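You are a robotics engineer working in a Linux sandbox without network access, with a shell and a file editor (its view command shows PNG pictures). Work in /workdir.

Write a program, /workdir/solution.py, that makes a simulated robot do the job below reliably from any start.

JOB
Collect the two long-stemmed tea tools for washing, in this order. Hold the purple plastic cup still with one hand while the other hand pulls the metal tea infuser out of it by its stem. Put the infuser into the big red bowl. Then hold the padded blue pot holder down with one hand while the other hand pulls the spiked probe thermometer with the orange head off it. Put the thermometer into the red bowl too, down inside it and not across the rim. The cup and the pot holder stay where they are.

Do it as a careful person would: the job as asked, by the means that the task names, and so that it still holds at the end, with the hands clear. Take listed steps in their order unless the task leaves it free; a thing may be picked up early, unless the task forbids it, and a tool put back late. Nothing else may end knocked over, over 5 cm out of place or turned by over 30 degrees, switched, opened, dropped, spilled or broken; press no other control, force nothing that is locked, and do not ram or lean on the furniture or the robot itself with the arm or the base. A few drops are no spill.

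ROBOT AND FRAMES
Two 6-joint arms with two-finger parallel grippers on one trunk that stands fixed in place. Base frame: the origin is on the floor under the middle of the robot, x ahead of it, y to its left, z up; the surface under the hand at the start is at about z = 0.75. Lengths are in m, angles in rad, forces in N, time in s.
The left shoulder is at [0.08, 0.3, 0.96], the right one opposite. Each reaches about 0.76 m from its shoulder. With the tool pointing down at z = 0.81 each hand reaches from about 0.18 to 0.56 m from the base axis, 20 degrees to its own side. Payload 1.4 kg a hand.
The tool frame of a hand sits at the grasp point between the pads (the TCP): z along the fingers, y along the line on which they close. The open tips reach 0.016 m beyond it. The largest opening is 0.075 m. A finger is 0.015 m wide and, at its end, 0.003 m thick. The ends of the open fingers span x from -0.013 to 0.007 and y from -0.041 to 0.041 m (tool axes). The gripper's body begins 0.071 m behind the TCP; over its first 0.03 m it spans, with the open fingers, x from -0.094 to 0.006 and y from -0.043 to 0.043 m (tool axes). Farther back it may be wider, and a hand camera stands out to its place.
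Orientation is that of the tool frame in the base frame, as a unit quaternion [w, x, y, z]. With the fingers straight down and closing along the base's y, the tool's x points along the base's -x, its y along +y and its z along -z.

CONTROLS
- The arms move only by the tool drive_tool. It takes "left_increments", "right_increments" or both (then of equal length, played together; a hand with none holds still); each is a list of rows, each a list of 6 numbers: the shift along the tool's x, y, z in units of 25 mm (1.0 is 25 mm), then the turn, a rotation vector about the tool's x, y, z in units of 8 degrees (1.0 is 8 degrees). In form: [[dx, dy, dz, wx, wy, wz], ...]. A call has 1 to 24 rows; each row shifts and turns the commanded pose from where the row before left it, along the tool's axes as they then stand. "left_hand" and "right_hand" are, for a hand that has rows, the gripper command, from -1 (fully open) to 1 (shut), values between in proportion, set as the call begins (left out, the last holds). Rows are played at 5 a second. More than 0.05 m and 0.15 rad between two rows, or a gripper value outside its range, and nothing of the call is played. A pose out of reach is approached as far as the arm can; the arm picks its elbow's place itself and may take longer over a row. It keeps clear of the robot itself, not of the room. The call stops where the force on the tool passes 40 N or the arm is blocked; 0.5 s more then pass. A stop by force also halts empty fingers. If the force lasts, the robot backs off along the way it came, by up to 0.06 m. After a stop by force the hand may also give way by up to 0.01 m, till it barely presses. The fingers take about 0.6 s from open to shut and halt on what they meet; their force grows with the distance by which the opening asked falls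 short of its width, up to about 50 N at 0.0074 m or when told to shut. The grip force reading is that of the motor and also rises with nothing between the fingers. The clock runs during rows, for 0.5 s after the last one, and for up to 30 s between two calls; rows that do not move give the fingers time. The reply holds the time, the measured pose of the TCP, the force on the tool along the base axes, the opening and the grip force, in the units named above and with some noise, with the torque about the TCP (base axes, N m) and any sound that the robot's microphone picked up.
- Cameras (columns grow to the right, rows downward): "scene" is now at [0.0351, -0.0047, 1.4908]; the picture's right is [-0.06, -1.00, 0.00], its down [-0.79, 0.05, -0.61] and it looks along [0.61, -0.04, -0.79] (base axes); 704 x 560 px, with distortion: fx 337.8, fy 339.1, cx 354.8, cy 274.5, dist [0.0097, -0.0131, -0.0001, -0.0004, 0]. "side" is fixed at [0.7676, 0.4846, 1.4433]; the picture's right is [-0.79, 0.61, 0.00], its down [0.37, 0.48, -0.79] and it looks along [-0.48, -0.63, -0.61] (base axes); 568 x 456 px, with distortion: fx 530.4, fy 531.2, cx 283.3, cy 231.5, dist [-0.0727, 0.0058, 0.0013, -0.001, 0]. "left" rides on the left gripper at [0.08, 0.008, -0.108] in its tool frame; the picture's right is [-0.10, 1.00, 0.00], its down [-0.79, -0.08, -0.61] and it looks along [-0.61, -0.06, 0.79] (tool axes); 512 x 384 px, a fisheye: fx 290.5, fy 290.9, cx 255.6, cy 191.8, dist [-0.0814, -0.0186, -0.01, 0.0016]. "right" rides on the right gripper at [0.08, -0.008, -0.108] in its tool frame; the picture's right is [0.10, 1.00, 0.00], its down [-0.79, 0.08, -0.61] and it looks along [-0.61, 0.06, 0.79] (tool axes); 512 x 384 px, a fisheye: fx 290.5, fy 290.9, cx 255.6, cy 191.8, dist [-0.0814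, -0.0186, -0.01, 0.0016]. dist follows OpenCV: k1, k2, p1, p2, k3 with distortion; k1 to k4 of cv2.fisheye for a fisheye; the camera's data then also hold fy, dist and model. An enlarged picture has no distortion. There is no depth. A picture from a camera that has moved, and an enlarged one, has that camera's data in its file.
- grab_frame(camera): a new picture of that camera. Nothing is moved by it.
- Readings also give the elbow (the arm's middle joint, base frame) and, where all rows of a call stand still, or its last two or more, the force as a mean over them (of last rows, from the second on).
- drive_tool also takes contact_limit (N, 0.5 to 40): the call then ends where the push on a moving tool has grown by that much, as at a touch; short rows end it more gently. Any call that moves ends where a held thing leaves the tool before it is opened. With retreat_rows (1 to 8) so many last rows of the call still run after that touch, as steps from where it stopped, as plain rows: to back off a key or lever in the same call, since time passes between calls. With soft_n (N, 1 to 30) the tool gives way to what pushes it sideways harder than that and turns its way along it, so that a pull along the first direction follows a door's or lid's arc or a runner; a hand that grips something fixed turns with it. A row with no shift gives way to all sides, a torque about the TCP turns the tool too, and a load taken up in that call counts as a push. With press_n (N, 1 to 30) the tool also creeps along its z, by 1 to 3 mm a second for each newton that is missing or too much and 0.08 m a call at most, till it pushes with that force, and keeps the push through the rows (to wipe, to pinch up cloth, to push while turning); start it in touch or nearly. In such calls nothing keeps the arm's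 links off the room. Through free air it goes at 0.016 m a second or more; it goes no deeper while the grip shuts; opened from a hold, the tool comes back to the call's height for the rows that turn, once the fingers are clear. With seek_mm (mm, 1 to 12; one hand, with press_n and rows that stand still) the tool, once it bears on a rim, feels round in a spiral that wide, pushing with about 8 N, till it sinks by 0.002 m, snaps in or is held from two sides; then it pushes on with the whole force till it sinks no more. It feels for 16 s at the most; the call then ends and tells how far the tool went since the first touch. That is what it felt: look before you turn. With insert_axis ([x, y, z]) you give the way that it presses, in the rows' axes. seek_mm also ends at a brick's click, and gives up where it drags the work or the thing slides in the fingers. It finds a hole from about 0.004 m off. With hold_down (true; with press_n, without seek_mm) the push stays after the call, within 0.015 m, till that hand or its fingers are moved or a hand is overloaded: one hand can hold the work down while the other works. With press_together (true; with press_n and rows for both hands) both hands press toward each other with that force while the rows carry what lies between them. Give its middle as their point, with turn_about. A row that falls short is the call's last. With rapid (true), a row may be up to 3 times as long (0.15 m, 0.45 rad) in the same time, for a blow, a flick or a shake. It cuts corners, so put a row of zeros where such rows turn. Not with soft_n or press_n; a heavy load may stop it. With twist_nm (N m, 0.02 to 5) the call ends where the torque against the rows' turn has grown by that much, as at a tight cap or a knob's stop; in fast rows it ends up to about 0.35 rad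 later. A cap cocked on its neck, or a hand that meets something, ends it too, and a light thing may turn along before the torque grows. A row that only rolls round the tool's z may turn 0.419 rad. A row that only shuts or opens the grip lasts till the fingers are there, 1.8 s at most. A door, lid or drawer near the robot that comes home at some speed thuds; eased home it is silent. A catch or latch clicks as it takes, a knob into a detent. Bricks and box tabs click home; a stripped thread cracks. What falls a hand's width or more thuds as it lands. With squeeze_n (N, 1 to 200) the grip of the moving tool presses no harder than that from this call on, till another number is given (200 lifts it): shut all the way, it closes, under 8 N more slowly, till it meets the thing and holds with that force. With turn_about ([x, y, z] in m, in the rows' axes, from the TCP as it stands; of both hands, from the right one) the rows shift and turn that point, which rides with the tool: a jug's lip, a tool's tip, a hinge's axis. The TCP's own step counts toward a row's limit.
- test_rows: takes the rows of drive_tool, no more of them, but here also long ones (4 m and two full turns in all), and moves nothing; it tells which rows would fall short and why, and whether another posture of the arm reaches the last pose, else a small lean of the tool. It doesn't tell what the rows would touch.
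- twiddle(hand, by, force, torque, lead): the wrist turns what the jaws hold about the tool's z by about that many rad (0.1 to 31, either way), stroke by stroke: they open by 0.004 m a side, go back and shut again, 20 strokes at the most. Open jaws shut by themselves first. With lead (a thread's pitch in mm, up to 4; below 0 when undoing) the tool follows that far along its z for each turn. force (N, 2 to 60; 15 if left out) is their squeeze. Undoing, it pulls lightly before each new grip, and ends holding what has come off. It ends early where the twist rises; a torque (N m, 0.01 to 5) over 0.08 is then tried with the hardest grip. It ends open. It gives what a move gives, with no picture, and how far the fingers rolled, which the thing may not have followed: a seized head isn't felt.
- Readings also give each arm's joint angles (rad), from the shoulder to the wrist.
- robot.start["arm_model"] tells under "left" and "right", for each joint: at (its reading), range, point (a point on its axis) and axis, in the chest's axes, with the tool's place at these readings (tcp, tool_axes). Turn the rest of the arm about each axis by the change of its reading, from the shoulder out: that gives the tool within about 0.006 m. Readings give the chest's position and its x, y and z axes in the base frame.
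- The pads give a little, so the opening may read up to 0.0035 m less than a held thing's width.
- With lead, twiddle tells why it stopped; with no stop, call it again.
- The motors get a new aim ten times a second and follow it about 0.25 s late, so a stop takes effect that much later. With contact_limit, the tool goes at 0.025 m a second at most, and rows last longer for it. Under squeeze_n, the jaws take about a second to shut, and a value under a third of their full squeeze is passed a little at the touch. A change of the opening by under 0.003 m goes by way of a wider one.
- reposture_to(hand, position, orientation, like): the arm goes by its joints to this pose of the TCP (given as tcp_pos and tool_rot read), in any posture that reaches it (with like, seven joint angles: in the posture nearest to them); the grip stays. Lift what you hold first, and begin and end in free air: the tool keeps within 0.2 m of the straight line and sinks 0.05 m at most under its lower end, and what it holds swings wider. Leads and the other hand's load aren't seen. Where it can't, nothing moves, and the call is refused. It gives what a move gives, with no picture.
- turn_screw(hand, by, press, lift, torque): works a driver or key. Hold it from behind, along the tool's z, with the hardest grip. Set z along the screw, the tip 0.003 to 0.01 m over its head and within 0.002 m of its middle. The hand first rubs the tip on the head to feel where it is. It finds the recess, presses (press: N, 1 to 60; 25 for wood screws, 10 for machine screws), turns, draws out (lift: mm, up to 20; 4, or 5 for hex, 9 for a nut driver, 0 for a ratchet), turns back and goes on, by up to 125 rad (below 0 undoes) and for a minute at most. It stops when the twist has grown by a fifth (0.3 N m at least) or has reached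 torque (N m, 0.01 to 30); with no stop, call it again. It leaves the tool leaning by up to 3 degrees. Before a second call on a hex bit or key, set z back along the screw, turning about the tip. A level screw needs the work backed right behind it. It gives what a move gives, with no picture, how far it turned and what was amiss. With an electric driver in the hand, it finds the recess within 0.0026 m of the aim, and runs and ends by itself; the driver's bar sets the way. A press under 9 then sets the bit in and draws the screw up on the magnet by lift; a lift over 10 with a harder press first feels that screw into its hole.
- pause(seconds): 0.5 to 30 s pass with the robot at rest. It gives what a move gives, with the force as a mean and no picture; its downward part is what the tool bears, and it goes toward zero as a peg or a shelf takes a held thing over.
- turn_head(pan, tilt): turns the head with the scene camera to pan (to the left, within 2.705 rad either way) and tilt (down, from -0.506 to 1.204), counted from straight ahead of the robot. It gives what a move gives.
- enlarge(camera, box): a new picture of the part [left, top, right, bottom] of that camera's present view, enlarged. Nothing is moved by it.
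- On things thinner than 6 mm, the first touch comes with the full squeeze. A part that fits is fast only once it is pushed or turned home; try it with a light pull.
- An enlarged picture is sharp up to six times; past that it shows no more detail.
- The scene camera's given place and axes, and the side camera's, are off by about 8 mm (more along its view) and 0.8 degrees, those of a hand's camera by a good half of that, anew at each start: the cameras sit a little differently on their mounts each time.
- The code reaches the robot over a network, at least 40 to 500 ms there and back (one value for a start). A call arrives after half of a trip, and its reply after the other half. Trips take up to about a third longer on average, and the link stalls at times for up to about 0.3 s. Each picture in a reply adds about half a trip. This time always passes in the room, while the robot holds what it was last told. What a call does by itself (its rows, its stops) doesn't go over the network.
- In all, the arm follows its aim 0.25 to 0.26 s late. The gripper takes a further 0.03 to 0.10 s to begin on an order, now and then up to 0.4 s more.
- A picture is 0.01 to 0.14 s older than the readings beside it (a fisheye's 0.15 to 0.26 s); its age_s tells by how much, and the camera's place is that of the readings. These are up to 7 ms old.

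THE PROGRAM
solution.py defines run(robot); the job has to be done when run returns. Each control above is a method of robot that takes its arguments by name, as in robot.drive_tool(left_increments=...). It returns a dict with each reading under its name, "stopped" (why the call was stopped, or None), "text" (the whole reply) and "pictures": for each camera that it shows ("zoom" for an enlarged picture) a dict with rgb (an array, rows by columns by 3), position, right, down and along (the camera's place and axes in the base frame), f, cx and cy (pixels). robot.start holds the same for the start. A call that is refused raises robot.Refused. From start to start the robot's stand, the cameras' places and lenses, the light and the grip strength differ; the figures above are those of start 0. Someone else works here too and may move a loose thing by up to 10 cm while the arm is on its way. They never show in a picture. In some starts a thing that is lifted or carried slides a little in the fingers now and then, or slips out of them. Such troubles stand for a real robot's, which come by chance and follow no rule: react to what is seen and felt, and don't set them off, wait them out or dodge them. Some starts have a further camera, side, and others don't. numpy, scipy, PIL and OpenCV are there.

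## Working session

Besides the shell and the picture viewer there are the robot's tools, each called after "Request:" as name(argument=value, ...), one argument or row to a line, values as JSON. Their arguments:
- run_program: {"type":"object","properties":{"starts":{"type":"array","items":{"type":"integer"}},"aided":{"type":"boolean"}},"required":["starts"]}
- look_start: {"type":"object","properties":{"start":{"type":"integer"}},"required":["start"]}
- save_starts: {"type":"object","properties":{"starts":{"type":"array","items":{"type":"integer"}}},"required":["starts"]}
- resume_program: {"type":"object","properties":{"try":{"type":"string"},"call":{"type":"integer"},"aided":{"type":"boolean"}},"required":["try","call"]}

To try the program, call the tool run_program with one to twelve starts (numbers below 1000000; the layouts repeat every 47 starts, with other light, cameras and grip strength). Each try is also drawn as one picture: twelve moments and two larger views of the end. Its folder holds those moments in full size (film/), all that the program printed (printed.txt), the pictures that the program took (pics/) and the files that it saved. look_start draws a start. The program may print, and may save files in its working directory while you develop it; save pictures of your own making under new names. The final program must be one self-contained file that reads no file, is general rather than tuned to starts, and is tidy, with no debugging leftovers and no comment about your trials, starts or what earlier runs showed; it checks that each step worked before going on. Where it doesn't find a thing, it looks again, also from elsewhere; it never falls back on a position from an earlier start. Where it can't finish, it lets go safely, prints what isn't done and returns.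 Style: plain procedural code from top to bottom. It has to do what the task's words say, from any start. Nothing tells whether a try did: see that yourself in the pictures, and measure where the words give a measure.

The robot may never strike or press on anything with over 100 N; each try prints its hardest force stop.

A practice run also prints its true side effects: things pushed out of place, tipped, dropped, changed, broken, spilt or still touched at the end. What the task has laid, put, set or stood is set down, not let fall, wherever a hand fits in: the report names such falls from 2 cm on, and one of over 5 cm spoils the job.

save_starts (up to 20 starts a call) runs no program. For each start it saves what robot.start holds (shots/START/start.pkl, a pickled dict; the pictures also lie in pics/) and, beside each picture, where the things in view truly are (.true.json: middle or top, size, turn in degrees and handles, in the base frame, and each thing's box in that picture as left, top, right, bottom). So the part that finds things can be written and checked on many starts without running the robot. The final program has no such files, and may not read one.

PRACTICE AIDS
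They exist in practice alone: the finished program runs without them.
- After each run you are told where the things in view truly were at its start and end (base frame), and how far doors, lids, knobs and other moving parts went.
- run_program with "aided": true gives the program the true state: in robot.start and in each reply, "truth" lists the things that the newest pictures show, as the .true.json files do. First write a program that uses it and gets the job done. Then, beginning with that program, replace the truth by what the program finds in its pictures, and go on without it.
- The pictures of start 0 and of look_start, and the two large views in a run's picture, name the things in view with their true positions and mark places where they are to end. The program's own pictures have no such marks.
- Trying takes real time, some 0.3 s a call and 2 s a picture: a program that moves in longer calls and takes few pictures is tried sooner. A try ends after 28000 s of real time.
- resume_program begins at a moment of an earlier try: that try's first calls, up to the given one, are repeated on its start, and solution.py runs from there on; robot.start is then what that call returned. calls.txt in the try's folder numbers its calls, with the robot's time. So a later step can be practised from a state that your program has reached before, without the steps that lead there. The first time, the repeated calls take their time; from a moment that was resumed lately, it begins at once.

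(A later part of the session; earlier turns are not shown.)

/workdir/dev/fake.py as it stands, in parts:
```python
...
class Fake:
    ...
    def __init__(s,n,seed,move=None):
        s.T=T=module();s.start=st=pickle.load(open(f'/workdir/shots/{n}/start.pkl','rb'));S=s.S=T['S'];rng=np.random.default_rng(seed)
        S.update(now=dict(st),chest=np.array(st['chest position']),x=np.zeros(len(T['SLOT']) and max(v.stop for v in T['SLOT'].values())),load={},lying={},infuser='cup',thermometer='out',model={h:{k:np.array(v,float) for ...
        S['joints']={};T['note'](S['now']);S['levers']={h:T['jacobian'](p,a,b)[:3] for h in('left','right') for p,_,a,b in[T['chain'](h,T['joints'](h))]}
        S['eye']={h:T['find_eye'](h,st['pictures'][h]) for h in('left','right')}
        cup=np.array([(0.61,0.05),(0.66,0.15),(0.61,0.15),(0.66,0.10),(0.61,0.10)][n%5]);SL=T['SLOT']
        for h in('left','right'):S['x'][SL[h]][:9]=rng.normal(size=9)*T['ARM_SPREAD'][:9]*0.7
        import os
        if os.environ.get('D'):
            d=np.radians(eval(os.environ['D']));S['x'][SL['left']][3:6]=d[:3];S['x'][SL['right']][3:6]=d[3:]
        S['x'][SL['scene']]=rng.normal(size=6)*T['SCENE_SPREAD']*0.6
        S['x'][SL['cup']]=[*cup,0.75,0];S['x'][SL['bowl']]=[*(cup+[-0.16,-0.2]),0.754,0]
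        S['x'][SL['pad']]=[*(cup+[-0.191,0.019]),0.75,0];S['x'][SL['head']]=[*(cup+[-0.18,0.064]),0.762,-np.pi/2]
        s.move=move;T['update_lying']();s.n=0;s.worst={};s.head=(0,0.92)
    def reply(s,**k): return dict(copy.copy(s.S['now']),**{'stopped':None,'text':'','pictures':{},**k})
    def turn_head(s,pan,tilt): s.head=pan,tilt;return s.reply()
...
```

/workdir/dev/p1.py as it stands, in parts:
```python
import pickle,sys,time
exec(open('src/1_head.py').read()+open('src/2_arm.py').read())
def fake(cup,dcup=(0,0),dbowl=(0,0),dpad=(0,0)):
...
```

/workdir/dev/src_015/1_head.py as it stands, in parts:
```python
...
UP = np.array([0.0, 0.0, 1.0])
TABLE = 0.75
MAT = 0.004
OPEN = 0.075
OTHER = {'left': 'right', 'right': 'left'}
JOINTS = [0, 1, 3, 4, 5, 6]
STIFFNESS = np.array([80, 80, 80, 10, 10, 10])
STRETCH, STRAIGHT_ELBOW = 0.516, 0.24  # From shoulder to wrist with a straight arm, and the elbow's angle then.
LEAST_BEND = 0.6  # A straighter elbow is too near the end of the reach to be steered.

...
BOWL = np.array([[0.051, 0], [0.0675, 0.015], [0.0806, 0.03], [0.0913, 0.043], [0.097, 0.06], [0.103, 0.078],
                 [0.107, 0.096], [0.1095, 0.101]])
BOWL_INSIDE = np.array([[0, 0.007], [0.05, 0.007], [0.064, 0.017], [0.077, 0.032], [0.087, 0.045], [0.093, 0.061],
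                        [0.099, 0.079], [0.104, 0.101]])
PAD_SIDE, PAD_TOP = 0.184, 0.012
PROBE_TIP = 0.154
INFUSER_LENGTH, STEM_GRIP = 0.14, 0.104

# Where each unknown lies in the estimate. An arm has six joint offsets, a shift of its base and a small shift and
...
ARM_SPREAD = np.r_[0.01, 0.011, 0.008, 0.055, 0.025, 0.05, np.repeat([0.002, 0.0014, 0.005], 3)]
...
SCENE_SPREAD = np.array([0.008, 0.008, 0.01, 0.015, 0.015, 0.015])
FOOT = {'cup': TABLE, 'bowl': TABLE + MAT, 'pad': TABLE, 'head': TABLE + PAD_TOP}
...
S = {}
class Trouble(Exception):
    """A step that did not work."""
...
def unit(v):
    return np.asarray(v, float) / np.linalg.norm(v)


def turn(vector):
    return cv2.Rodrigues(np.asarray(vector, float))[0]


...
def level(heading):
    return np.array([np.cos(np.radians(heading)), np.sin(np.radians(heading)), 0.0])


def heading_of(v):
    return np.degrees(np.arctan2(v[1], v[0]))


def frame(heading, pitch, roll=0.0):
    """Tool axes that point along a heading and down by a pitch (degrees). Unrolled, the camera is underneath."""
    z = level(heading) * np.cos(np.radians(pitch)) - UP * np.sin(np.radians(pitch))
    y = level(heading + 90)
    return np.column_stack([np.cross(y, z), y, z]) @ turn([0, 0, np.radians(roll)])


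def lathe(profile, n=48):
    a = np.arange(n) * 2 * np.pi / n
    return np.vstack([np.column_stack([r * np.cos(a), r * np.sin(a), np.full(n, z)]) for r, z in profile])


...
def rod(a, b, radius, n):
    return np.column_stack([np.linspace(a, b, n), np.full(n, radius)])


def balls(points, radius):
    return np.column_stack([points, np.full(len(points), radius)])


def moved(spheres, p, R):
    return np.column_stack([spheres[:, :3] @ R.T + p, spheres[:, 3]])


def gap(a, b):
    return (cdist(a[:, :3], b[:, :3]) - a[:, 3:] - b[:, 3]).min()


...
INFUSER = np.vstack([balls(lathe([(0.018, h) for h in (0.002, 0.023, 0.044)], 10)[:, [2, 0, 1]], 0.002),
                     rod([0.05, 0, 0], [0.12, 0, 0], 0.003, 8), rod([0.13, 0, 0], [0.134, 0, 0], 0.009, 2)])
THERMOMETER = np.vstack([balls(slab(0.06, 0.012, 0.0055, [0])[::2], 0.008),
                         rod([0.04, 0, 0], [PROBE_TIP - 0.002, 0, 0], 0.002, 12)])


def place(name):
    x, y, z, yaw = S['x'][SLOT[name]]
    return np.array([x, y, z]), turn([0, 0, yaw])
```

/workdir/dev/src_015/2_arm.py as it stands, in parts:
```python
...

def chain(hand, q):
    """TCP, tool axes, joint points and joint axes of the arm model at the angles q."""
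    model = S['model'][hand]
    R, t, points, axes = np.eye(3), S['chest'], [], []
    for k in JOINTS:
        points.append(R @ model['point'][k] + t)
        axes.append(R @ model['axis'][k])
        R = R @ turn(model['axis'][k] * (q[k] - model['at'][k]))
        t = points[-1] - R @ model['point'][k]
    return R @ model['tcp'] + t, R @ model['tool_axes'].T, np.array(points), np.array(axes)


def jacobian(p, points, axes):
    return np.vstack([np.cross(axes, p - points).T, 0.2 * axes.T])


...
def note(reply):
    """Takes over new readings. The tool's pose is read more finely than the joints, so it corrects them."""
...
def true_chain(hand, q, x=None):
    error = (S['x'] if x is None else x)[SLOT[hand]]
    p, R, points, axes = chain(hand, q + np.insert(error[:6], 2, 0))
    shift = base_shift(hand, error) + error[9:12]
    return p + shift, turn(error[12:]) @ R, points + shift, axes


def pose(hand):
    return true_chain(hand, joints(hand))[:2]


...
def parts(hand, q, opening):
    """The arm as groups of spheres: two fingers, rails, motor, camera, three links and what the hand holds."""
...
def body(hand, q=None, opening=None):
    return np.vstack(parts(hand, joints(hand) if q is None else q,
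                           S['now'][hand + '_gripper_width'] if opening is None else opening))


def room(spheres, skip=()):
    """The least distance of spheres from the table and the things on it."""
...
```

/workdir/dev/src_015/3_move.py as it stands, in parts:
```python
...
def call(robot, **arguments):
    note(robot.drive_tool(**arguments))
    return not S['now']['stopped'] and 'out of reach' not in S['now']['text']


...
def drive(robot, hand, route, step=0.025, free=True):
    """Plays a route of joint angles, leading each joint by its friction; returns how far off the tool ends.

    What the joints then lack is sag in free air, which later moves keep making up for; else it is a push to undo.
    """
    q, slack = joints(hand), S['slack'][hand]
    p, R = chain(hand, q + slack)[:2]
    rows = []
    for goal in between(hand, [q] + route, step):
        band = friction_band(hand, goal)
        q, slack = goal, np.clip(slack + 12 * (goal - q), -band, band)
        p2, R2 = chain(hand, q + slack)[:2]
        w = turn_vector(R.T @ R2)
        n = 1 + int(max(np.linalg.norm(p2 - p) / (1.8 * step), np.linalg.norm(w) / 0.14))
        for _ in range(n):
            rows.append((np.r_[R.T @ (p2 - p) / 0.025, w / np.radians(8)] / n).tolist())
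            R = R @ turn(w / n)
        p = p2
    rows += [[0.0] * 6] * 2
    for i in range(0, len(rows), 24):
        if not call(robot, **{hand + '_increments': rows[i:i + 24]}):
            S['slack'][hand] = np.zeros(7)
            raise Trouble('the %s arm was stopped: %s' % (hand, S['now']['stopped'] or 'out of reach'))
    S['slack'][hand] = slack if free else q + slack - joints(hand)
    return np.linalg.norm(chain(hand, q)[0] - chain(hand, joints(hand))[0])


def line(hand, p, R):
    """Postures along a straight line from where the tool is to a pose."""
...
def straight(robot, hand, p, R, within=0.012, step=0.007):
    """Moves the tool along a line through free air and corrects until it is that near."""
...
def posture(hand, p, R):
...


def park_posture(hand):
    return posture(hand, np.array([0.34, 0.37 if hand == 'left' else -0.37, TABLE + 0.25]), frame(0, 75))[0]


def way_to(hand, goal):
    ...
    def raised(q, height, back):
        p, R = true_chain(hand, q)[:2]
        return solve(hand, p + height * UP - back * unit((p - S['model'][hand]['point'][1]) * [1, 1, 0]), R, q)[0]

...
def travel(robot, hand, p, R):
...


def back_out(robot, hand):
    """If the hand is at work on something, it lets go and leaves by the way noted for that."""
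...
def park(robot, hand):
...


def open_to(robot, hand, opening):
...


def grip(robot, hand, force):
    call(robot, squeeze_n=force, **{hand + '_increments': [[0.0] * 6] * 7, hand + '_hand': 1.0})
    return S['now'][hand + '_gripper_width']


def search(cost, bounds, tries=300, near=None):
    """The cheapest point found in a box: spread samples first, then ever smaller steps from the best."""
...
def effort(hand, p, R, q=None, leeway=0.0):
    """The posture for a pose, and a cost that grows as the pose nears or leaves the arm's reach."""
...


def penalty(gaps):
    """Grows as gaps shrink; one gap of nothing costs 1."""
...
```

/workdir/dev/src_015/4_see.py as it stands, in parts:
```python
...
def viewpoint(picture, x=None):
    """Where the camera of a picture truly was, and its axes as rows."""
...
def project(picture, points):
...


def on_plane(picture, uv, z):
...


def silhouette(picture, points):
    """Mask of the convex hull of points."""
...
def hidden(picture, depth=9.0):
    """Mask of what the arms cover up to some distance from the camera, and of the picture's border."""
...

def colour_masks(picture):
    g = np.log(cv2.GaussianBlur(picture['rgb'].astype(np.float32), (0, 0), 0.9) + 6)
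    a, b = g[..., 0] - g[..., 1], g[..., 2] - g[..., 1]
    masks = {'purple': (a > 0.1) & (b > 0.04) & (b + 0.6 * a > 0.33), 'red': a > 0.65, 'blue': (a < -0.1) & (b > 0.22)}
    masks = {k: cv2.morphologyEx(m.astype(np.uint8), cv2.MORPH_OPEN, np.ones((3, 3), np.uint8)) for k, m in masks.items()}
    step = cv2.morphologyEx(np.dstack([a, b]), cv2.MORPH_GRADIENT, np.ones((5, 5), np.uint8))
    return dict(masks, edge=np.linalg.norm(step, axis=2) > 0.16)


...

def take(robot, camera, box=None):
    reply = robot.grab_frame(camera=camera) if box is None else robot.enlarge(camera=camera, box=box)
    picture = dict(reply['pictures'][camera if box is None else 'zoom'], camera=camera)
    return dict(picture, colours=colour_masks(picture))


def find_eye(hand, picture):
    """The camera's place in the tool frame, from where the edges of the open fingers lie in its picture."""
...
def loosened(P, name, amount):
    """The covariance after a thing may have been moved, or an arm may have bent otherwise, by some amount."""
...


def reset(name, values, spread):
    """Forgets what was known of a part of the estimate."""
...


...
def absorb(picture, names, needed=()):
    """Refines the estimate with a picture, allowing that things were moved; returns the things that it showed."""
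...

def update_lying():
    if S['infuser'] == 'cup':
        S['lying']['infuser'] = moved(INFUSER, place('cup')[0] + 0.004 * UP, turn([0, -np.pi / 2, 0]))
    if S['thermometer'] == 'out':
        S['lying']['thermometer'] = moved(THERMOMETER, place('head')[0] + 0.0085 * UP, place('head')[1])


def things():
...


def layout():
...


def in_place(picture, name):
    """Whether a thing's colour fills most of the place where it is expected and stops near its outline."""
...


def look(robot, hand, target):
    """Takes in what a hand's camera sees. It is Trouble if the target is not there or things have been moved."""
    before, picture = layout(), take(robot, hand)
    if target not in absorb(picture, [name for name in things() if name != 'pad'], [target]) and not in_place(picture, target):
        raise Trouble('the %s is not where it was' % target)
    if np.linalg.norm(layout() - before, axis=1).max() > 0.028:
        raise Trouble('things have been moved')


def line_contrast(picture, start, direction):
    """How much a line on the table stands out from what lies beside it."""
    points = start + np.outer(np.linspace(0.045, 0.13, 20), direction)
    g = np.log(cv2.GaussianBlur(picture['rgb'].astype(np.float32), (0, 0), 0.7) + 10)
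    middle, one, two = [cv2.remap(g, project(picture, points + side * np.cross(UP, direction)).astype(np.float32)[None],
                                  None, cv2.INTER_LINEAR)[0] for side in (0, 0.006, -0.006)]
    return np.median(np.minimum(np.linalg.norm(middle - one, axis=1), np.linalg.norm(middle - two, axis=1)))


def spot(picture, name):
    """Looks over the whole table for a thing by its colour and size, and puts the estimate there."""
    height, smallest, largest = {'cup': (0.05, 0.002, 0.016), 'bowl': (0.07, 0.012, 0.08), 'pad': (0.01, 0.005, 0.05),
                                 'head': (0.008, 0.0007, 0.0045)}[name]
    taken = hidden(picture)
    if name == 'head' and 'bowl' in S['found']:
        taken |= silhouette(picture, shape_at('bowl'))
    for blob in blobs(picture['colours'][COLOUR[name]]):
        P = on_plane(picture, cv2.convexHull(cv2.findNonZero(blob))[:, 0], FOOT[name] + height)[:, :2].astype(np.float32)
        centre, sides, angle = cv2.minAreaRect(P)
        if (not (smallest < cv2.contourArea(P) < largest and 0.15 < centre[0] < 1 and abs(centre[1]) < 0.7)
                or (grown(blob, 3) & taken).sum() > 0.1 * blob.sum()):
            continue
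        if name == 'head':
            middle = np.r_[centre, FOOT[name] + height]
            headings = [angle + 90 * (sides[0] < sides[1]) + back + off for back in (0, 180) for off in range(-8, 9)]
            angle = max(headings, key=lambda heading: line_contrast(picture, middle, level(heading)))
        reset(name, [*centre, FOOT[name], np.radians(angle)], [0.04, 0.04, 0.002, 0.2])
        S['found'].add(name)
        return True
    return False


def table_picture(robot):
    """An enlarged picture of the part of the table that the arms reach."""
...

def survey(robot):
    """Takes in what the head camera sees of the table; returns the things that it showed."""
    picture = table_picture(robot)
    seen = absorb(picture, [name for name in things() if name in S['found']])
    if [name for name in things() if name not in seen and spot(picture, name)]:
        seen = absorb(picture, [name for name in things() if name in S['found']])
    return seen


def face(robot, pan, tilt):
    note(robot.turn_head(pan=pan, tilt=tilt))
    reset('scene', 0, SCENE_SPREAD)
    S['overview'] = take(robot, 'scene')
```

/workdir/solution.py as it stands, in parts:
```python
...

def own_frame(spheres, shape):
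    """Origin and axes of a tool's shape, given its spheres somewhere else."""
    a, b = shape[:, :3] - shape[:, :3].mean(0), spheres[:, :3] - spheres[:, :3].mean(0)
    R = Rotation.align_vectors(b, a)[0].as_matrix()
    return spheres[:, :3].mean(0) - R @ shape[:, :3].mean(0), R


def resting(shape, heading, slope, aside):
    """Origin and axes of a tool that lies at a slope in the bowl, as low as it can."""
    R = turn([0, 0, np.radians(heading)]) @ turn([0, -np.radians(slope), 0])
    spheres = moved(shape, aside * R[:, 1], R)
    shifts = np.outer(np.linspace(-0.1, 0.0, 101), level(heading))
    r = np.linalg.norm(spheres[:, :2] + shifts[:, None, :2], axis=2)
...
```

View /workdir/dev/m.png

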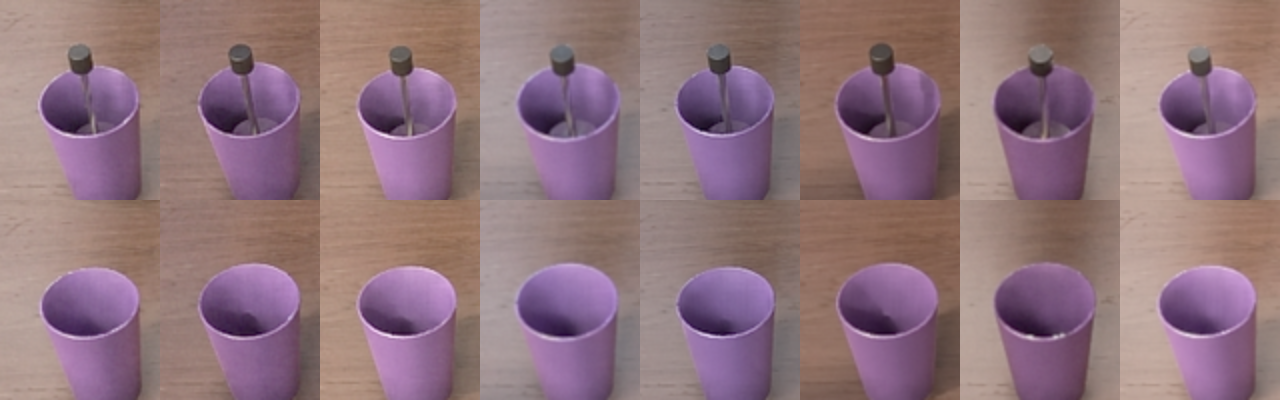

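```bash
cd /workdir && python3 - <<'EOF'
p='src/1_head.py';s=open(p).read()
s=s.replace('''PROBE_TIP = 0.154
INFUSER_LENGTH, STEM_GRIP = 0.14, 0.104
''','''PROBE_TIP = 0.154
KNOB, STEM_GRIP = 0.132, 0.104  # From the end of the infuser's basket.
''')
s=s.replace('''                         rod([0.04, 0, 0], [PROBE_TIP - 0.002, 0, 0], 0.002, 12)])
''','''                         rod([0.04, 0, 0], [PROBE_TIP - 0.002, 0, 0], 0.002, 12)])

# For each tool in its turn: where it is gripped when it lies, the opening round that place, its width and the squeeze.
TOOLS = {'infuser': {'shape': INFUSER, 'grip': 0.085, 'opening': 0.034, 'width': (0.002, 0.02), 'squeeze': 40},
         'thermometer': {'shape': THERMOMETER, 'grip': 0.008, 'opening': 0.05, 'width': (0.012, 0.033), 'squeeze': 30}}
''')
s=s.replace('''def gap(a, b):''','''def own_frame(spheres, shape):
    """Origin and axes of a shape, given its spheres somewhere else."""
    a, b = shape[:, :3] - shape[:, :3].mean(0), spheres[:, :3] - spheres[:, :3].mean(0)
    R = Rotation.align_vectors(b, a)[0].as_matrix()
    return spheres[:, :3].mean(0) - R @ shape[:, :3].mean(0), R


def lowest(spheres):
    return (spheres[:, 2] - spheres[:, 3]).min()


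def gap(a, b):''')
s=s.replace('''    return np.array([x, y, z]), turn([0, 0, yaw])
''','''    return np.array([x, y, z]), turn([0, 0, yaw])


def surface(point):
    """The height of what lies under a point: the pot holder, or else the table with or without a mat."""
    foot, R = place('pad')
    return TABLE + (PAD_TOP if np.abs((point - foot) @ R)[:2].max() < PAD_SIDE / 2 else MAT / 2)
''')
s=s.replace("OTHER = {'left': 'right', 'right': 'left'}\n","OTHER = {'left': 'right', 'right': 'left'}\nSIDE = {'left': 1, 'right': -1}\n")
open(p,'w').write(s)

p='src/3_move.py';s=open(p).read()
s=s.replace("np.array([0.34, 0.37 if hand == 'left' else -0.37, TABLE + 0.25])","np.array([0.34, 0.37 * SIDE[hand], TABLE + 0.25])")
s=s.replace('''    S['slack'][hand] = slack if free else q + slack - joints(hand)
''','''    S['slack'][hand] = slack if free else q + slack - joints(hand)
    if hand in S['load'] and S['now'][hand + '_gripper_width'] < 0.002:
        raise Trouble('the %s hand has lost its load' % hand)
''')
s=s.replace('''def grip(robot, hand, force):
    call(robot, squeeze_n=force, **{hand + '_increments': [[0.0] * 6] * 7, hand + '_hand': 1.0})
    return S['now'][hand + '_gripper_width']
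''','''def grip(robot, hand, squeeze, widths):
    """Shuts the fingers and tells whether they hold something of the right width."""
    call(robot, squeeze_n=squeeze, **{hand + '_increments': [[0.0] * 6] * 7, hand + '_hand': 1.0})
    return widths[0] < S['now'][hand + '_gripper_width'] < widths[1]


def lower(robot, hand, pose_at):
    """Comes down in small steps until the hand no longer follows, and eases off; pose_at maps a height to a pose."""
    lagged = False
    for up in np.arange(0.022, -0.03, -0.006):
        p, R = pose_at(up)
        before = pose(hand)[0][2]
        drive(robot, hand, line(hand, p, R), 0.004, free=False)
        now = pose(hand)[0][2]
        if now - p[2] > 0.005 and (up < 0.006 or (lagged and before - now < 0.003)):
            break
        lagged = now - p[2] > 0.004
    drive(robot, hand, [joints(hand)], free=False)
''')
open(p,'w').write(s)

p='src/4_see.py';s=open(p).read()
s=s.replace('''def colour_masks(picture):
    g = np.log(cv2.GaussianBlur(picture['rgb'].astype(np.float32), (0, 0), 0.9) + 6)
    a, b''','''def colour_masks(g):
    a, b''')
s=s.replace('''    picture = dict(reply['pictures'][camera if box is None else 'zoom'], camera=camera)
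    return dict(picture, colours=colour_masks(picture))
''','''    return prepared(reply['pictures'][camera if box is None else 'zoom'], camera)
''')
s=s.replace('''def take(robot, camera, box=None):''','''def prepared(picture, camera):
    g = np.log(cv2.GaussianBlur(picture['rgb'].astype(np.float32), (0, 0), 0.9) + 6)
    return dict(picture, camera=camera, log=g, colours=colour_masks(g))


def take(robot, camera, box=None):''')
s=s.replace('''def update_lying():
    if S['infuser'] == 'cup':''','''def update_lying():
    for name, spheres in S['laid'].items():
        S['lying'][name] = moved(spheres, place('bowl')[0], np.eye(3))
    if S['infuser'] == 'cup':''')
a=s.index("def line_contrast(");b=s.index("def spot(picture, name):")
s=s[:a]+'''# ---------------------------------------------------------------- finding things

def stripe(picture, start, headings, span, aside):
    """For each heading from a point, how much the line over a span of distances differs from both its sides."""
    along = np.array([level(heading) for heading in headings])[:, None]
    points = start + along * np.linspace(*span, 20)[:, None]
    middle, one, two = [cv2.remap(picture['log'], project(picture, P.reshape(-1, 3)).astype(np.float32)[None], None,
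                                  cv2.INTER_LINEAR, borderMode=cv2.BORDER_REPLICATE).reshape(P.shape)
                        for P in (points + side * np.cross(UP, along) for side in (0, aside, -aside))]
    return np.median(np.minimum(np.linalg.norm(middle - one, axis=2), np.linalg.norm(middle - two, axis=2)), axis=1)


def dark_spots(picture):
    """Pixels of dark spots of about the size of the infuser's knob, the darkest first."""
    scale = picture['f'] / np.linalg.norm(viewpoint(picture)[0] - place('pad')[0])
    disc = cv2.getStructuringElement(cv2.MORPH_ELLIPSE, (int(0.03 * scale) | 1,) * 2)
    dark = cv2.morphologyEx(cv2.GaussianBlur(picture['log'].max(2), (0, 0), 0.003 * scale), cv2.MORPH_BLACKHAT, disc)
    v, u = np.nonzero((dark == cv2.dilate(dark, disc)) & (dark > 0.3) & (hidden(picture) == 0))
    return np.column_stack([u, v])[np.argsort(-dark[v, u])]


def knob_over_cup(picture):
    knob = place('cup')[0] + KNOB * UP
    return any(np.linalg.norm(on_plane(picture, uv, knob[2]) - knob) < 0.02 for uv in dark_spots(picture))


def spot_infuser(picture):
    """Looks for the infuser lying on the table: a dark knob, a thin stem from it and then a broad basket."""
    headings, best = np.arange(0, 360, 2), (0.12, None, None)
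    for uv in dark_spots(picture)[:40]:
        knob = on_plane(picture, uv, surface(on_plane(picture, uv, TABLE + 0.012)[0]) + 0.01)[0]
        if 0.25 < knob[0] < 0.85 and abs(knob[1]) < 0.55 and room(balls([knob], 0), ['table', 'pad']) > 0.002:
            fits = np.minimum(stripe(picture, knob + 0.003 * UP, headings, (0.016, 0.075), 0.007),
                              stripe(picture, knob + 0.012 * UP, headings, (0.092, 0.124), 0.034))
            if fits.max() > best[0]:
                best = fits.max(), knob, headings[fits.argmax()]
    print('spot_infuser', best)
    if best[1] is not None:
        R = turn([0, 0, np.radians(best[2] + 180)]) @ turn([0, 0.085, 0])
        S['lying']['infuser'] = moved(INFUSER, best[1] - KNOB * R[:, 0], R)
    return best[1] is not None


def filling(picture):
    """The area within the bowl's rim that is not red."""
    opening = silhouette(picture, place('bowl')[0] + lathe([(0.096, BOWL[-1, 1])])) > 0
    return np.pi * 0.096 ** 2 * (1 - picture['colours']['red'][opening].sum() / max(1, opening.sum()))


'''+s[b:]
s=s.replace('''        if name == 'head':
            middle = np.r_[centre, FOOT[name] + height]
            headings = [angle + 90 * (sides[0] < sides[1]) + back + off for back in (0, 180) for off in range(-8, 9)]
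            angle = max(headings, key=lambda heading: line_contrast(picture, middle, level(heading)))
        reset(name, [*centre, FOOT[name], np.radians(angle)], [0.04, 0.04, 0.002, 0.2])
''','''        foot = np.r_[centre, FOOT[name]]
        if name == 'head':
            foot[2] = surface(foot)
            headings = [angle + 90 * (sides[0] < sides[1]) + back + off for back in (0, 180) for off in range(-8, 9)]
            angle = headings[stripe(picture, foot + height * UP, headings, (0.045, 0.13), 0.006).argmax()]
        reset(name, [*foot, np.radians(angle)], [0.04, 0.04, 0.002, 0.2])
''')
s=s.replace('''    """Takes in what the head camera sees of the table; returns the things that it showed."""
    picture = table_picture(robot)
''','''    """Takes in what the head camera sees of the table; returns the picture and the things that it showed."""
    picture = table_picture(robot)
''').replace('''if name in S['found']])
    return seen
''','''if name in S['found']])
    return picture, seen
''')
a=s.index("def face(robot")
s=s[:a]+'''def face(robot, pan):
    note(robot.turn_head(pan=pan, tilt=0.92))
    reset('scene', 0, SCENE_SPREAD)
    S['overview'] = take(robot, 'scene')
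    return S['overview']


def look_around(robot, finder):
    """Tries a finder on pictures from each free hand held over the table and from the turned head, until it succeeds."""
    for hand in OTHER:
        if hand not in S['load']:
            travel(robot, hand, np.array([0.5, 0.2 * SIDE[hand], TABLE + 0.25]), frame(-30 * SIDE[hand], 70))
            found = finder(take(robot, hand))
            park(robot, hand)
            if found:
                return True
    return any([finder(face(robot, pan)) for pan in (0.45, -0.45, 0)])


def find_things(robot):
    """Finds all that stands on the table; returns the head camera's picture of it."""
    picture, seen = survey(robot)
    for name in things():
        if name not in seen and not (name in S['found'] and in_place(picture, name)):
            if not look_around(robot, lambda view: spot(view, name)):
                raise Trouble('the %s is not to be seen' % name)
            picture, seen = survey(robot)
    return picture


def find_tool(robot, name):
    """Finds a tool whose place is not known: in the cup, in the bowl or lying somewhere."""
    picture = find_things(robot)
    finder = spot_infuser if name == 'infuser' else lambda view: spot(view, 'head')
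    print('filling', round(1e4 * S['filling'], 1), round(1e4 * filling(picture), 1))
    if name == 'infuser' and knob_over_cup(picture):
        S[name] = 'cup'
    elif filling(picture) > S['filling'] + 0.0004 and (name == 'infuser' or not finder(picture)):
        S[name] = 'bowl'
    elif finder(picture) or look_around(robot, finder):
        S[name] = 'out'
    else:
        raise Trouble('the %s is not to be seen' % name)
    if S[name] != 'bowl':
        S['laid'].pop(name, None)
    update_lying()
'''
open(p,'w').write(s)
EOF
cat > src/5_job.py <<'EOF'


# ---------------------------------------------------------------- out of the cup

def cup_pose(heading, pitch, height, back=0.0):
    return place('cup')[0] + height * UP - (0.012 + back) * level(heading), frame(heading, pitch)


def stem_pose(heading, pitch, up=0.0):
    R = frame(heading, pitch)
    return place('cup')[0] + (0.004 + STEM_GRIP + up) * UP - S['ahead'] * R[:, 2], R


def plan_pull(near=None, settled=0):
    """How the left hand holds the cup and the right one takes the stem; so many values of an earlier plan are kept."""
    def cost(v):
        q, total = effort('left', *cup_pose(*v[:3]))
        total += effort('left', *cup_pose(*v[:3], 0.03), q, 0.003)[1] / 2
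        left, holding = parts('left', q, OPEN), body('left', q, 0.066)
        gaps, q = [room(np.vstack(left[:2]), ['cup', 'infuser']), room(np.vstack(left[2:]))], None
        for up in (0, 0.04, 0.07, 0.11):
            q, value = effort('right', *stem_pose(*v[3:], up), q, 0.08 * up)
            total += value / (3 if up else 1)
            right = parts('right', q, 0.005 if up else 0.016)
            gaps += [room(np.vstack(right[2:]), ['infuser']), gap(np.vstack(right), holding if up else np.vstack(left))]
        return total + penalty(gaps) + 4 * (v[2] - 0.05) + 0.002 * v[3]

    bounds = [(-110, -35), (12, 38), (0.05, 0.068), (0, 90), (-2, 9)]
    bounds[:settled] = [(near[k], near[k]) for k in range(settled)]
    v, value = search(cost, bounds, 300 if near is None else 100 - 15 * settled, near)
    print('plan_pull', v.round(3), round(value, 2))
    if value > 12:
        raise Trouble('both hands do not fit at the cup')
    return v


def load(hand, name):
    """Notes that a tool, which lay at a known place, now rides in a hand."""
    p, R = pose(hand)
    S['load'][hand], S['picked'] = moved(S['lying'].pop(name), -p @ R, R.T), R
    S[name] = hand


def pull_infuser(robot):
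    """The left hand waits beside the cup, the right one comes round the stem, the left holds, the right pulls."""
    for hand, opening in (('right', 0.04), ('left', OPEN)):
        heading = heading_of(place('cup')[0] - shoulder(hand))
        open_to(robot, hand, opening)
        travel(robot, hand, place('cup')[0] + 0.23 * UP - 0.2 * level(heading), frame(heading, 50))
        look(robot, hand, 'cup')
    plan = plan_pull()
    p, R = cup_pose(*plan[:3], 0.06)
    travel(robot, 'left', p + 0.01 * UP, R)
    look(robot, 'left', 'cup')
    plan = plan_pull(plan)
    travel(robot, 'right', *stem_pose(*plan[3:], 0.055))
    look(robot, 'left', 'cup')
    S['exit']['right'] = 0.03, 0.06 * UP
    straight(robot, 'right', *stem_pose(*plan[3:], 0.016))
    look(robot, 'right', 'cup')
    plan = plan_pull(plan, 2)
    straight(robot, 'right', *stem_pose(*plan[3:]), within=0.003)
    open_to(robot, 'right', 0.016)

    S['exit']['left'] = OPEN, 0.012 * UP - 0.055 * level(plan[0])
    straight(robot, 'left', *cup_pose(*plan[:3], 0.028))
    look(robot, 'left', 'cup')
    straight(robot, 'left', *cup_pose(*plan[:3]), within=0.004)
    if not grip(robot, 'left', 9, (0.052, 0.072)):
        raise Trouble('the cup is not in the grip')
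    S['P'] = loosened(S['P'], 'cup', 0.1)
    absorb(take(robot, 'right'), ['cup'])

    straight(robot, 'right', *stem_pose(*plan_pull(plan, 3)[3:]), within=0.004)
    if not grip(robot, 'right', TOOLS['infuser']['squeeze'], TOOLS['infuser']['width']):
        S['ahead'] = max(0.003, S['ahead'] - 0.003)
        raise Trouble('the stem is not in the grip')
    load('right', 'infuser')
    S['exit']['right'] = None, 0.1 * UP
    p, R = pose('right')
    straight(robot, 'right', p + 0.12 * UP, R, within=0.022)
    del S['exit']['right']
    park(robot, 'left')


# ---------------------------------------------------------------- off the pot holder or the table

def pick_pose(name, back, pitch, lean, up=0.0):
    """From above and across a lying tool, with the fingertips just over what it lies on."""
    tool = TOOLS[name]
    origin, axes = own_frame(S['lying'][name], tool['shape'])
    heading, p = heading_of(axes[:, 0]) + back, origin + tool['grip'] * axes[:, 0]
    R = turn(np.radians(lean) * level(heading)) @ frame(heading, pitch)
    tips = p + np.array([[x, side * tool['opening'] / 2, 0.016] for x in (-0.011, 0.007) for side in (1, -1)]) @ R.T
    return p + R[:, 2] / R[2, 2] * (max(0, lowest(S['lying'][name]) + 0.002 - tips[:, 2].min()) + up), R


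def plan_pick(name):
    """Which hand takes a lying tool and how, so that it can also bring it to the bowl."""
    def cost(hand, back, v):
        p, R = pick_pose(name, back, *v)
        q, total = effort(hand, p, R)
        groups = parts(hand, q, TOOLS[name]['opening'])
        q, value = effort(hand, *pick_pose(name, back, *v, 0.05), q)
        gaps = [room(np.vstack(groups[:2]), [name, 'table', 'pad']), room(np.vstack(groups[2:])), room(body(hand, q), [name])]
        shallow = max(0, (point - p) @ R[:, 2] - 0.011)
        return total + value + penalty(gaps) + 600 * shallow + 3e-4 * ((v[0] - 78) ** 2 + v[1] ** 2) + 0.002 * back

    origin, axes = own_frame(S['lying'][name], TOOLS[name]['shape'])
    point, plans = origin + TOOLS[name]['grip'] * axes[:, 0], []
    for hand in OTHER:
        for back in (0, 180):
            v, value = search(lambda v: cost(hand, back, v), [(35, 115), (-45, 45)], 60)
            far = np.linalg.norm((place('bowl')[0] - shoulder(hand))[:2]) > LAYING_REACH
            plans.append((value + 3 * far, hand, (back, *v)))
    value, hand, plan = min(plans)
    print('plan_pick', [(round(a, 2), b, np.round(c).tolist()) for a, b, c in sorted(plans)[:2]])
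    if value > 12:
        raise Trouble('the %s lies where no hand can take it' % name)
    return hand, plan


def press_pose(u, v, heading, pitch, roll, up=0.0):
    foot, axes = place('pad')
    R = frame(heading, pitch, roll)
    corner = min((R @ [x, 0, 0.016] for x in (-0.011, 0.007)), key=lambda point: point[2])
    return foot + axes @ [u, v, PAD_TOP + up] - corner, R


def plan_press(hand, pick):
    """Where a hand presses on the pot holder, clear of the other one as that takes the thermometer."""
    def cost(v):
        q, total = effort(hand, *press_pose(*v))
        total += effort(hand, *press_pose(*v, 0.05), q)[1]
        groups = parts(hand, q, 0)
        gaps = [room(np.vstack(groups[:2]), ['pad', 'table']) - 0.006, room(np.vstack(groups[2:])) - 0.004,
                gap(lifted, np.vstack(groups)) - 0.006] + [gap(spheres, np.vstack(groups)) - 0.01 for spheres in other]
        return total + penalty(gaps) + 2e-4 * (v[3] - 85) ** 2 + 20 * (v[0] ** 2 + v[1] ** 2)

    other = [body(OTHER[hand], posture(OTHER[hand], *pick_pose('thermometer', *pick, up))[0], 0.05) for up in (0, 0.05)]
    lifted = S['lying']['thermometer'] + [0, 0, 0.04, 0]
    radial = heading_of(place('pad')[0] - shoulder(hand))
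    v, value = search(cost, [(-0.062, 0.062), (-0.062, 0.062), (radial - 60, radial + 60), (45, 90), (-140, 140)], 450)
    print('plan_press', v.round(3), round(value, 2))
    if value > 12:
        raise Trouble('both hands do not fit at the pot holder')
    return v


def hold_pad(robot, hand, pick):
    """Sets the shut fingertips on the pot holder and lets the joints' aims lead as far as a push of 5 N needs."""
    press = plan_press(hand, pick)
    open_to(robot, hand, 0)
    travel(robot, hand, *press_pose(*press, 0.07))
    before = layout()
    if 'pad' not in absorb(take(robot, hand), things()) + survey(robot)[1] or np.abs(layout() - before).max() > 0.02:
        raise Trouble('things have been moved')
    S['exit'][hand] = None, 0.05 * UP
    straight(robot, hand, *press_pose(*press, 0.008), within=0.006)
    p, R = press_pose(*press)
    q = line(hand, p, R)[-1]
    _, _, points, axes = true_chain(hand, q)
    drive(robot, hand, [q, q + np.insert(np.cross(axes, p - points) @ (-5 * UP) / STIFFNESS, 2, 0)], 0.004, free=False)
    off = pose(hand)[0] - p
    print('press', off.round(4), S['now'][hand + '_ft_force'])
    if off[2] < -0.009 or np.linalg.norm(off) > 0.02:
        raise Trouble('the pot holder is not held down')


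def pick_up(robot, name):
    """Takes a lying tool. If it is the thermometer on the pot holder, the other hand holds that down meanwhile."""
    tool, (hand, pick) = TOOLS[name], plan_pick(name)
    if name == 'thermometer' and any(surface(point) == TABLE + PAD_TOP for point in S['lying'][name][:, :3]):
        hold_pad(robot, OTHER[hand], pick)
    open_to(robot, hand, tool['opening'])
    for up in (0.09, 0.035):
        travel(robot, hand, *pick_pose(name, *pick, up))
        look(robot, hand, 'head' if name == 'thermometer' else None)
    S['exit'][hand] = tool['opening'], pick_pose(name, *pick, 0.05)[0] - pick_pose(name, *pick)[0]
    straight(robot, hand, *pick_pose(name, *pick), within=0.003)
    if not grip(robot, hand, tool['squeeze'], tool['width']):
        S[name] = 'unknown'
        raise Trouble('the %s is not in the grip' % name)
    if name == 'thermometer':
        S['P'] = loosened(S['P'], 'head', 0.1)
        absorb(take(robot, hand), ['head'])
    p, R = pick_pose(name, *pick, 0.05)
    load(hand, name)
    del S['exit'][hand]
    straight(robot, hand, p, R)
    park(robot, OTHER[hand])


# ---------------------------------------------------------------- into the bowl

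def resting(shape, heading, slope, aside):
    """Origin and axes of a tool that lies at a slope in the bowl, as low as it can."""
    R = turn([0, 0, np.radians(heading)]) @ turn([0, -np.radians(slope), 0])
    spheres = moved(shape, aside * R[:, 1], R)
    shifts = np.outer(np.linspace(-0.1, 0.0, 101), level(heading))
    r = np.linalg.norm(spheres[:, :2] + shifts[:, None, :2], axis=2)
    wall = np.interp(r + 0.7 * spheres[:, 3], *BOWL_INSIDE.T, right=1)
    heights = (wall + 0.8 * spheres[:, 3] - spheres[:, 2]).max(1)
    return place('bowl')[0] + aside * R[:, 1] + shifts[heights.argmin()] + heights.min() * UP, R


def lay_pose(name, heading, slope, aside, lean, up=0.0):
    origin, R = resting(TOOLS[name]['shape'], heading, slope, aside)
    held_at, held_axes = own_frame(S['load'][S[name]], TOOLS[name]['shape'])
    along = held_axes[:, 0]
    upward = unit(along[2] * along - UP)
    tool = R @ turn([np.radians(lean), 0, 0]) @ np.array([along, np.cross(upward, along), upward])
    return origin + up * UP - min(0.003 + 0.3 * up, 0.01) * level(heading) - tool @ held_at, tool


def plan_lay(name):
    """Which way a tool is laid in the bowl, and the cost of that."""
    def cost(v):
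        q, total = effort(S[name], *lay_pose(name, *v))
        groups = parts(S[name], q, TOOLS[name]['opening'] - 0.008)
        q, value = effort(S[name], *lay_pose(name, *v, 0.07), q)
        gaps = [room(np.vstack(groups[:-1])) - 0.004, room(body(S[name], q)), room(groups[-1], ['bowl', 'table'])]
        return total + value + penalty(gaps) + 0.01 * v[1] + 2e-4 * v[3] ** 2 + 500 * v[2] ** 2

    v, value = search(cost, [(-180, 180), (12, 34), (-0.015, 0.015), (-35, 35)], 360)
    print('lay', v.round(3), round(value, 2))
    return v, value


def put_down(robot, name, pose_at):
    """Lowers a held tool until it rests, lets it go and leaves; pose_at maps a height over the goal to a pose."""
    hand = S[name]
    S['exit'][hand] = None, 0.07 * UP
    lower(robot, hand, pose_at)
    S['lying'][name] = moved(S['load'].pop(hand), *pose(hand))
    S[name] = 'unknown'
    open_to(robot, hand, TOOLS[name]['opening'] - 0.008)
    park(robot, hand)


def set_aside(robot, name):
    """Sets a held tool down on a free part of the table, the way up that it was taken."""
    def pose_at(x, y, yaw, up=0.0):
        R = turn([0, 0, yaw]) @ S['picked']
        return np.array([x, y, TABLE + MAT + up - lowest(moved(S['load'][hand], 0, R))]), R

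    def cost(v):
        q, total = effort(hand, *pose_at(*v))
        groups = parts(hand, q, OPEN)
        return total + penalty([room(np.vstack(groups), ['table']) - 0.01]) + 3 * abs(v[1])

    hand = S[name]
    v = search(cost, [(0.36, 0.58), (-0.4, 0.4), (-np.pi, np.pi)])[0]
    travel(robot, hand, *pose_at(*v, 0.06))
    straight(robot, hand, *pose_at(*v, 0.028))
    put_down(robot, name, lambda up: pose_at(*v, up))


def lay_in_bowl(robot, name):
    hand, (v, value) = S[name], plan_lay(name)
    if value > 4:
        set_aside(robot, name)
        raise Trouble('the %s hand cannot reach into the bowl with that grip' % hand)
    travel(robot, hand, *lay_pose(name, *v, 0.11))
    look(robot, hand, 'bowl')
    S['exit'][hand] = None, 0.07 * UP
    straight(robot, hand, *lay_pose(name, *v, 0.045), step=0.012)
    look(robot, hand, 'bowl')
    straight(robot, hand, *lay_pose(name, *v, 0.028), within=0.006)
    put_down(robot, name, lambda up: lay_pose(name, *v, up))
    S['laid'][name] = S['lying'].pop(name) - np.r_[place('bowl')[0], 0]


# ---------------------------------------------------------------- the job

def begin(robot):
    start = robot.start
    S.update(infuser='unknown', thermometer='out', filling=1.0, ahead=0.009, x=np.zeros(52), P=np.eye(52), found=set(),
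             joints={}, load={}, lying={}, laid={}, exit={}, slack={hand: np.zeros(7) for hand in OTHER},
             model={hand: {key: np.array(value, float) for key, value in start['arm_model'][hand].items()} for hand in OTHER},
             chest=np.array(start['chest position']))
    note(start)
    S['levers'] = {hand: jacobian(p, points, axes)[:3] for hand in OTHER for p, _, points, axes in [chain(hand, joints(hand))]}
    S['eye'] = {hand: find_eye(hand, start['pictures'][hand]) for hand in OTHER}
    S['looked'] = {hand: joints(hand) for hand in OTHER}
    for hand in OTHER:
        reset(hand, 0, ARM_SPREAD)
        S['exit'][hand] = None, 0.07 * UP
    face(robot, 0)


def clear_hands(robot):
    """Notes which tool has slipped out, if any, and takes both hands out of the way."""
    for name, tool in TOOLS.items():
        if S[name] in OTHER and not grip(robot, S[name], tool['squeeze'], (0.002, OPEN)):
            del S['load'][S[name]]
            S[name] = 'unknown'
    hands = sorted(OTHER, key=lambda hand: (hand not in S['load'], hand == 'left'))
    for hand in hands:
        back_out(robot, hand)
    if S['found']:
        survey(robot)
    for hand in hands:
        park(robot, hand)


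def collect(robot, name):
    """Brings a tool into the bowl from wherever it now is."""
    if S[name] == 'unknown':
        S['lying'].pop(name, None)
        find_tool(robot, name)
    if S[name] != 'bowl':
        S['filling'] = filling(find_things(robot))
    if S[name] == 'cup':
        pull_infuser(robot)
    if S[name] == 'out':
        pick_up(robot, name)
    if S[name] in OTHER:
        lay_in_bowl(robot, name)
        find_tool(robot, name)
    if S[name] != 'bowl':
        raise Trouble('the %s is not in the bowl' % name)


def do_job(robot):
    clear_hands(robot)
    for name in TOOLS:
        collect(robot, name)


def let_go(robot):
    clear_hands(robot)
    for name in TOOLS:
        if S[name] in OTHER:
            set_aside(robot, name)
    for hand in OTHER:
        open_to(robot, hand, OPEN)


def keep_trying(robot, work, tries):
    for _ in range(tries):
        try:
            work(robot)
            return
        except (Trouble, robot.Refused) as trouble:
            print('Trouble:', trouble)


def run(robot):
    begin(robot)
    keep_trying(robot, do_job, 8)
    keep_trying(robot, let_go, 3)
    for name in TOOLS:
        print('The %s is in the bowl.' % name if S[name] == 'bowl' else 'Not done: the %s is not in the bowl.' % name)
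EOF
python3 - <<'EOF'
p='/workdir/src/2_arm.py';s=open(p).read()
s=s.replace('''def chain(hand, q):''','''def shoulder(hand):
    return S['chest'] + S['model'][hand]['point'][1]


def chain(hand, q):''')
open(p,'w').write(s)
p='/workdir/src/3_move.py';s=open(p).read()
s=s.replace("S['model'][hand]['point'][1]","shoulder(hand)")
open(p,'w').write(s)
p='/workdir/src/1_head.py';s=open(p).read()
s=s.replace("LEAST_BEND = 0.6 ","LAYING_REACH = 0.64  # About how far from its shoulder a hand can lay a tool in the bowl.\nLEAST_BEND = 0.6 ")
open(p,'w').write(s)
p='/workdir/src/4_see.py';s=open(p).read()
s=s.replace('''    if target not in absorb(picture, [name for name in things() if name != 'pad'], [target]) and not in_place(picture, target):
''','''    seen = absorb(picture, [name for name in things() if name != 'pad'], [target] if target else [])
    if target and target not in seen and not in_place(picture, target):
''')
open(p,'w').write(s)
import pickle,numpy as np
st=pickle.load(open('/workdir/shots/0/start.pkl','rb'));print(st['arm_model']['left']['point'][1],st['chest position'])
EOF
```

```text
[0.08, 0.3001, 0.0] [0.0001, 0.0002, 0.96]
```

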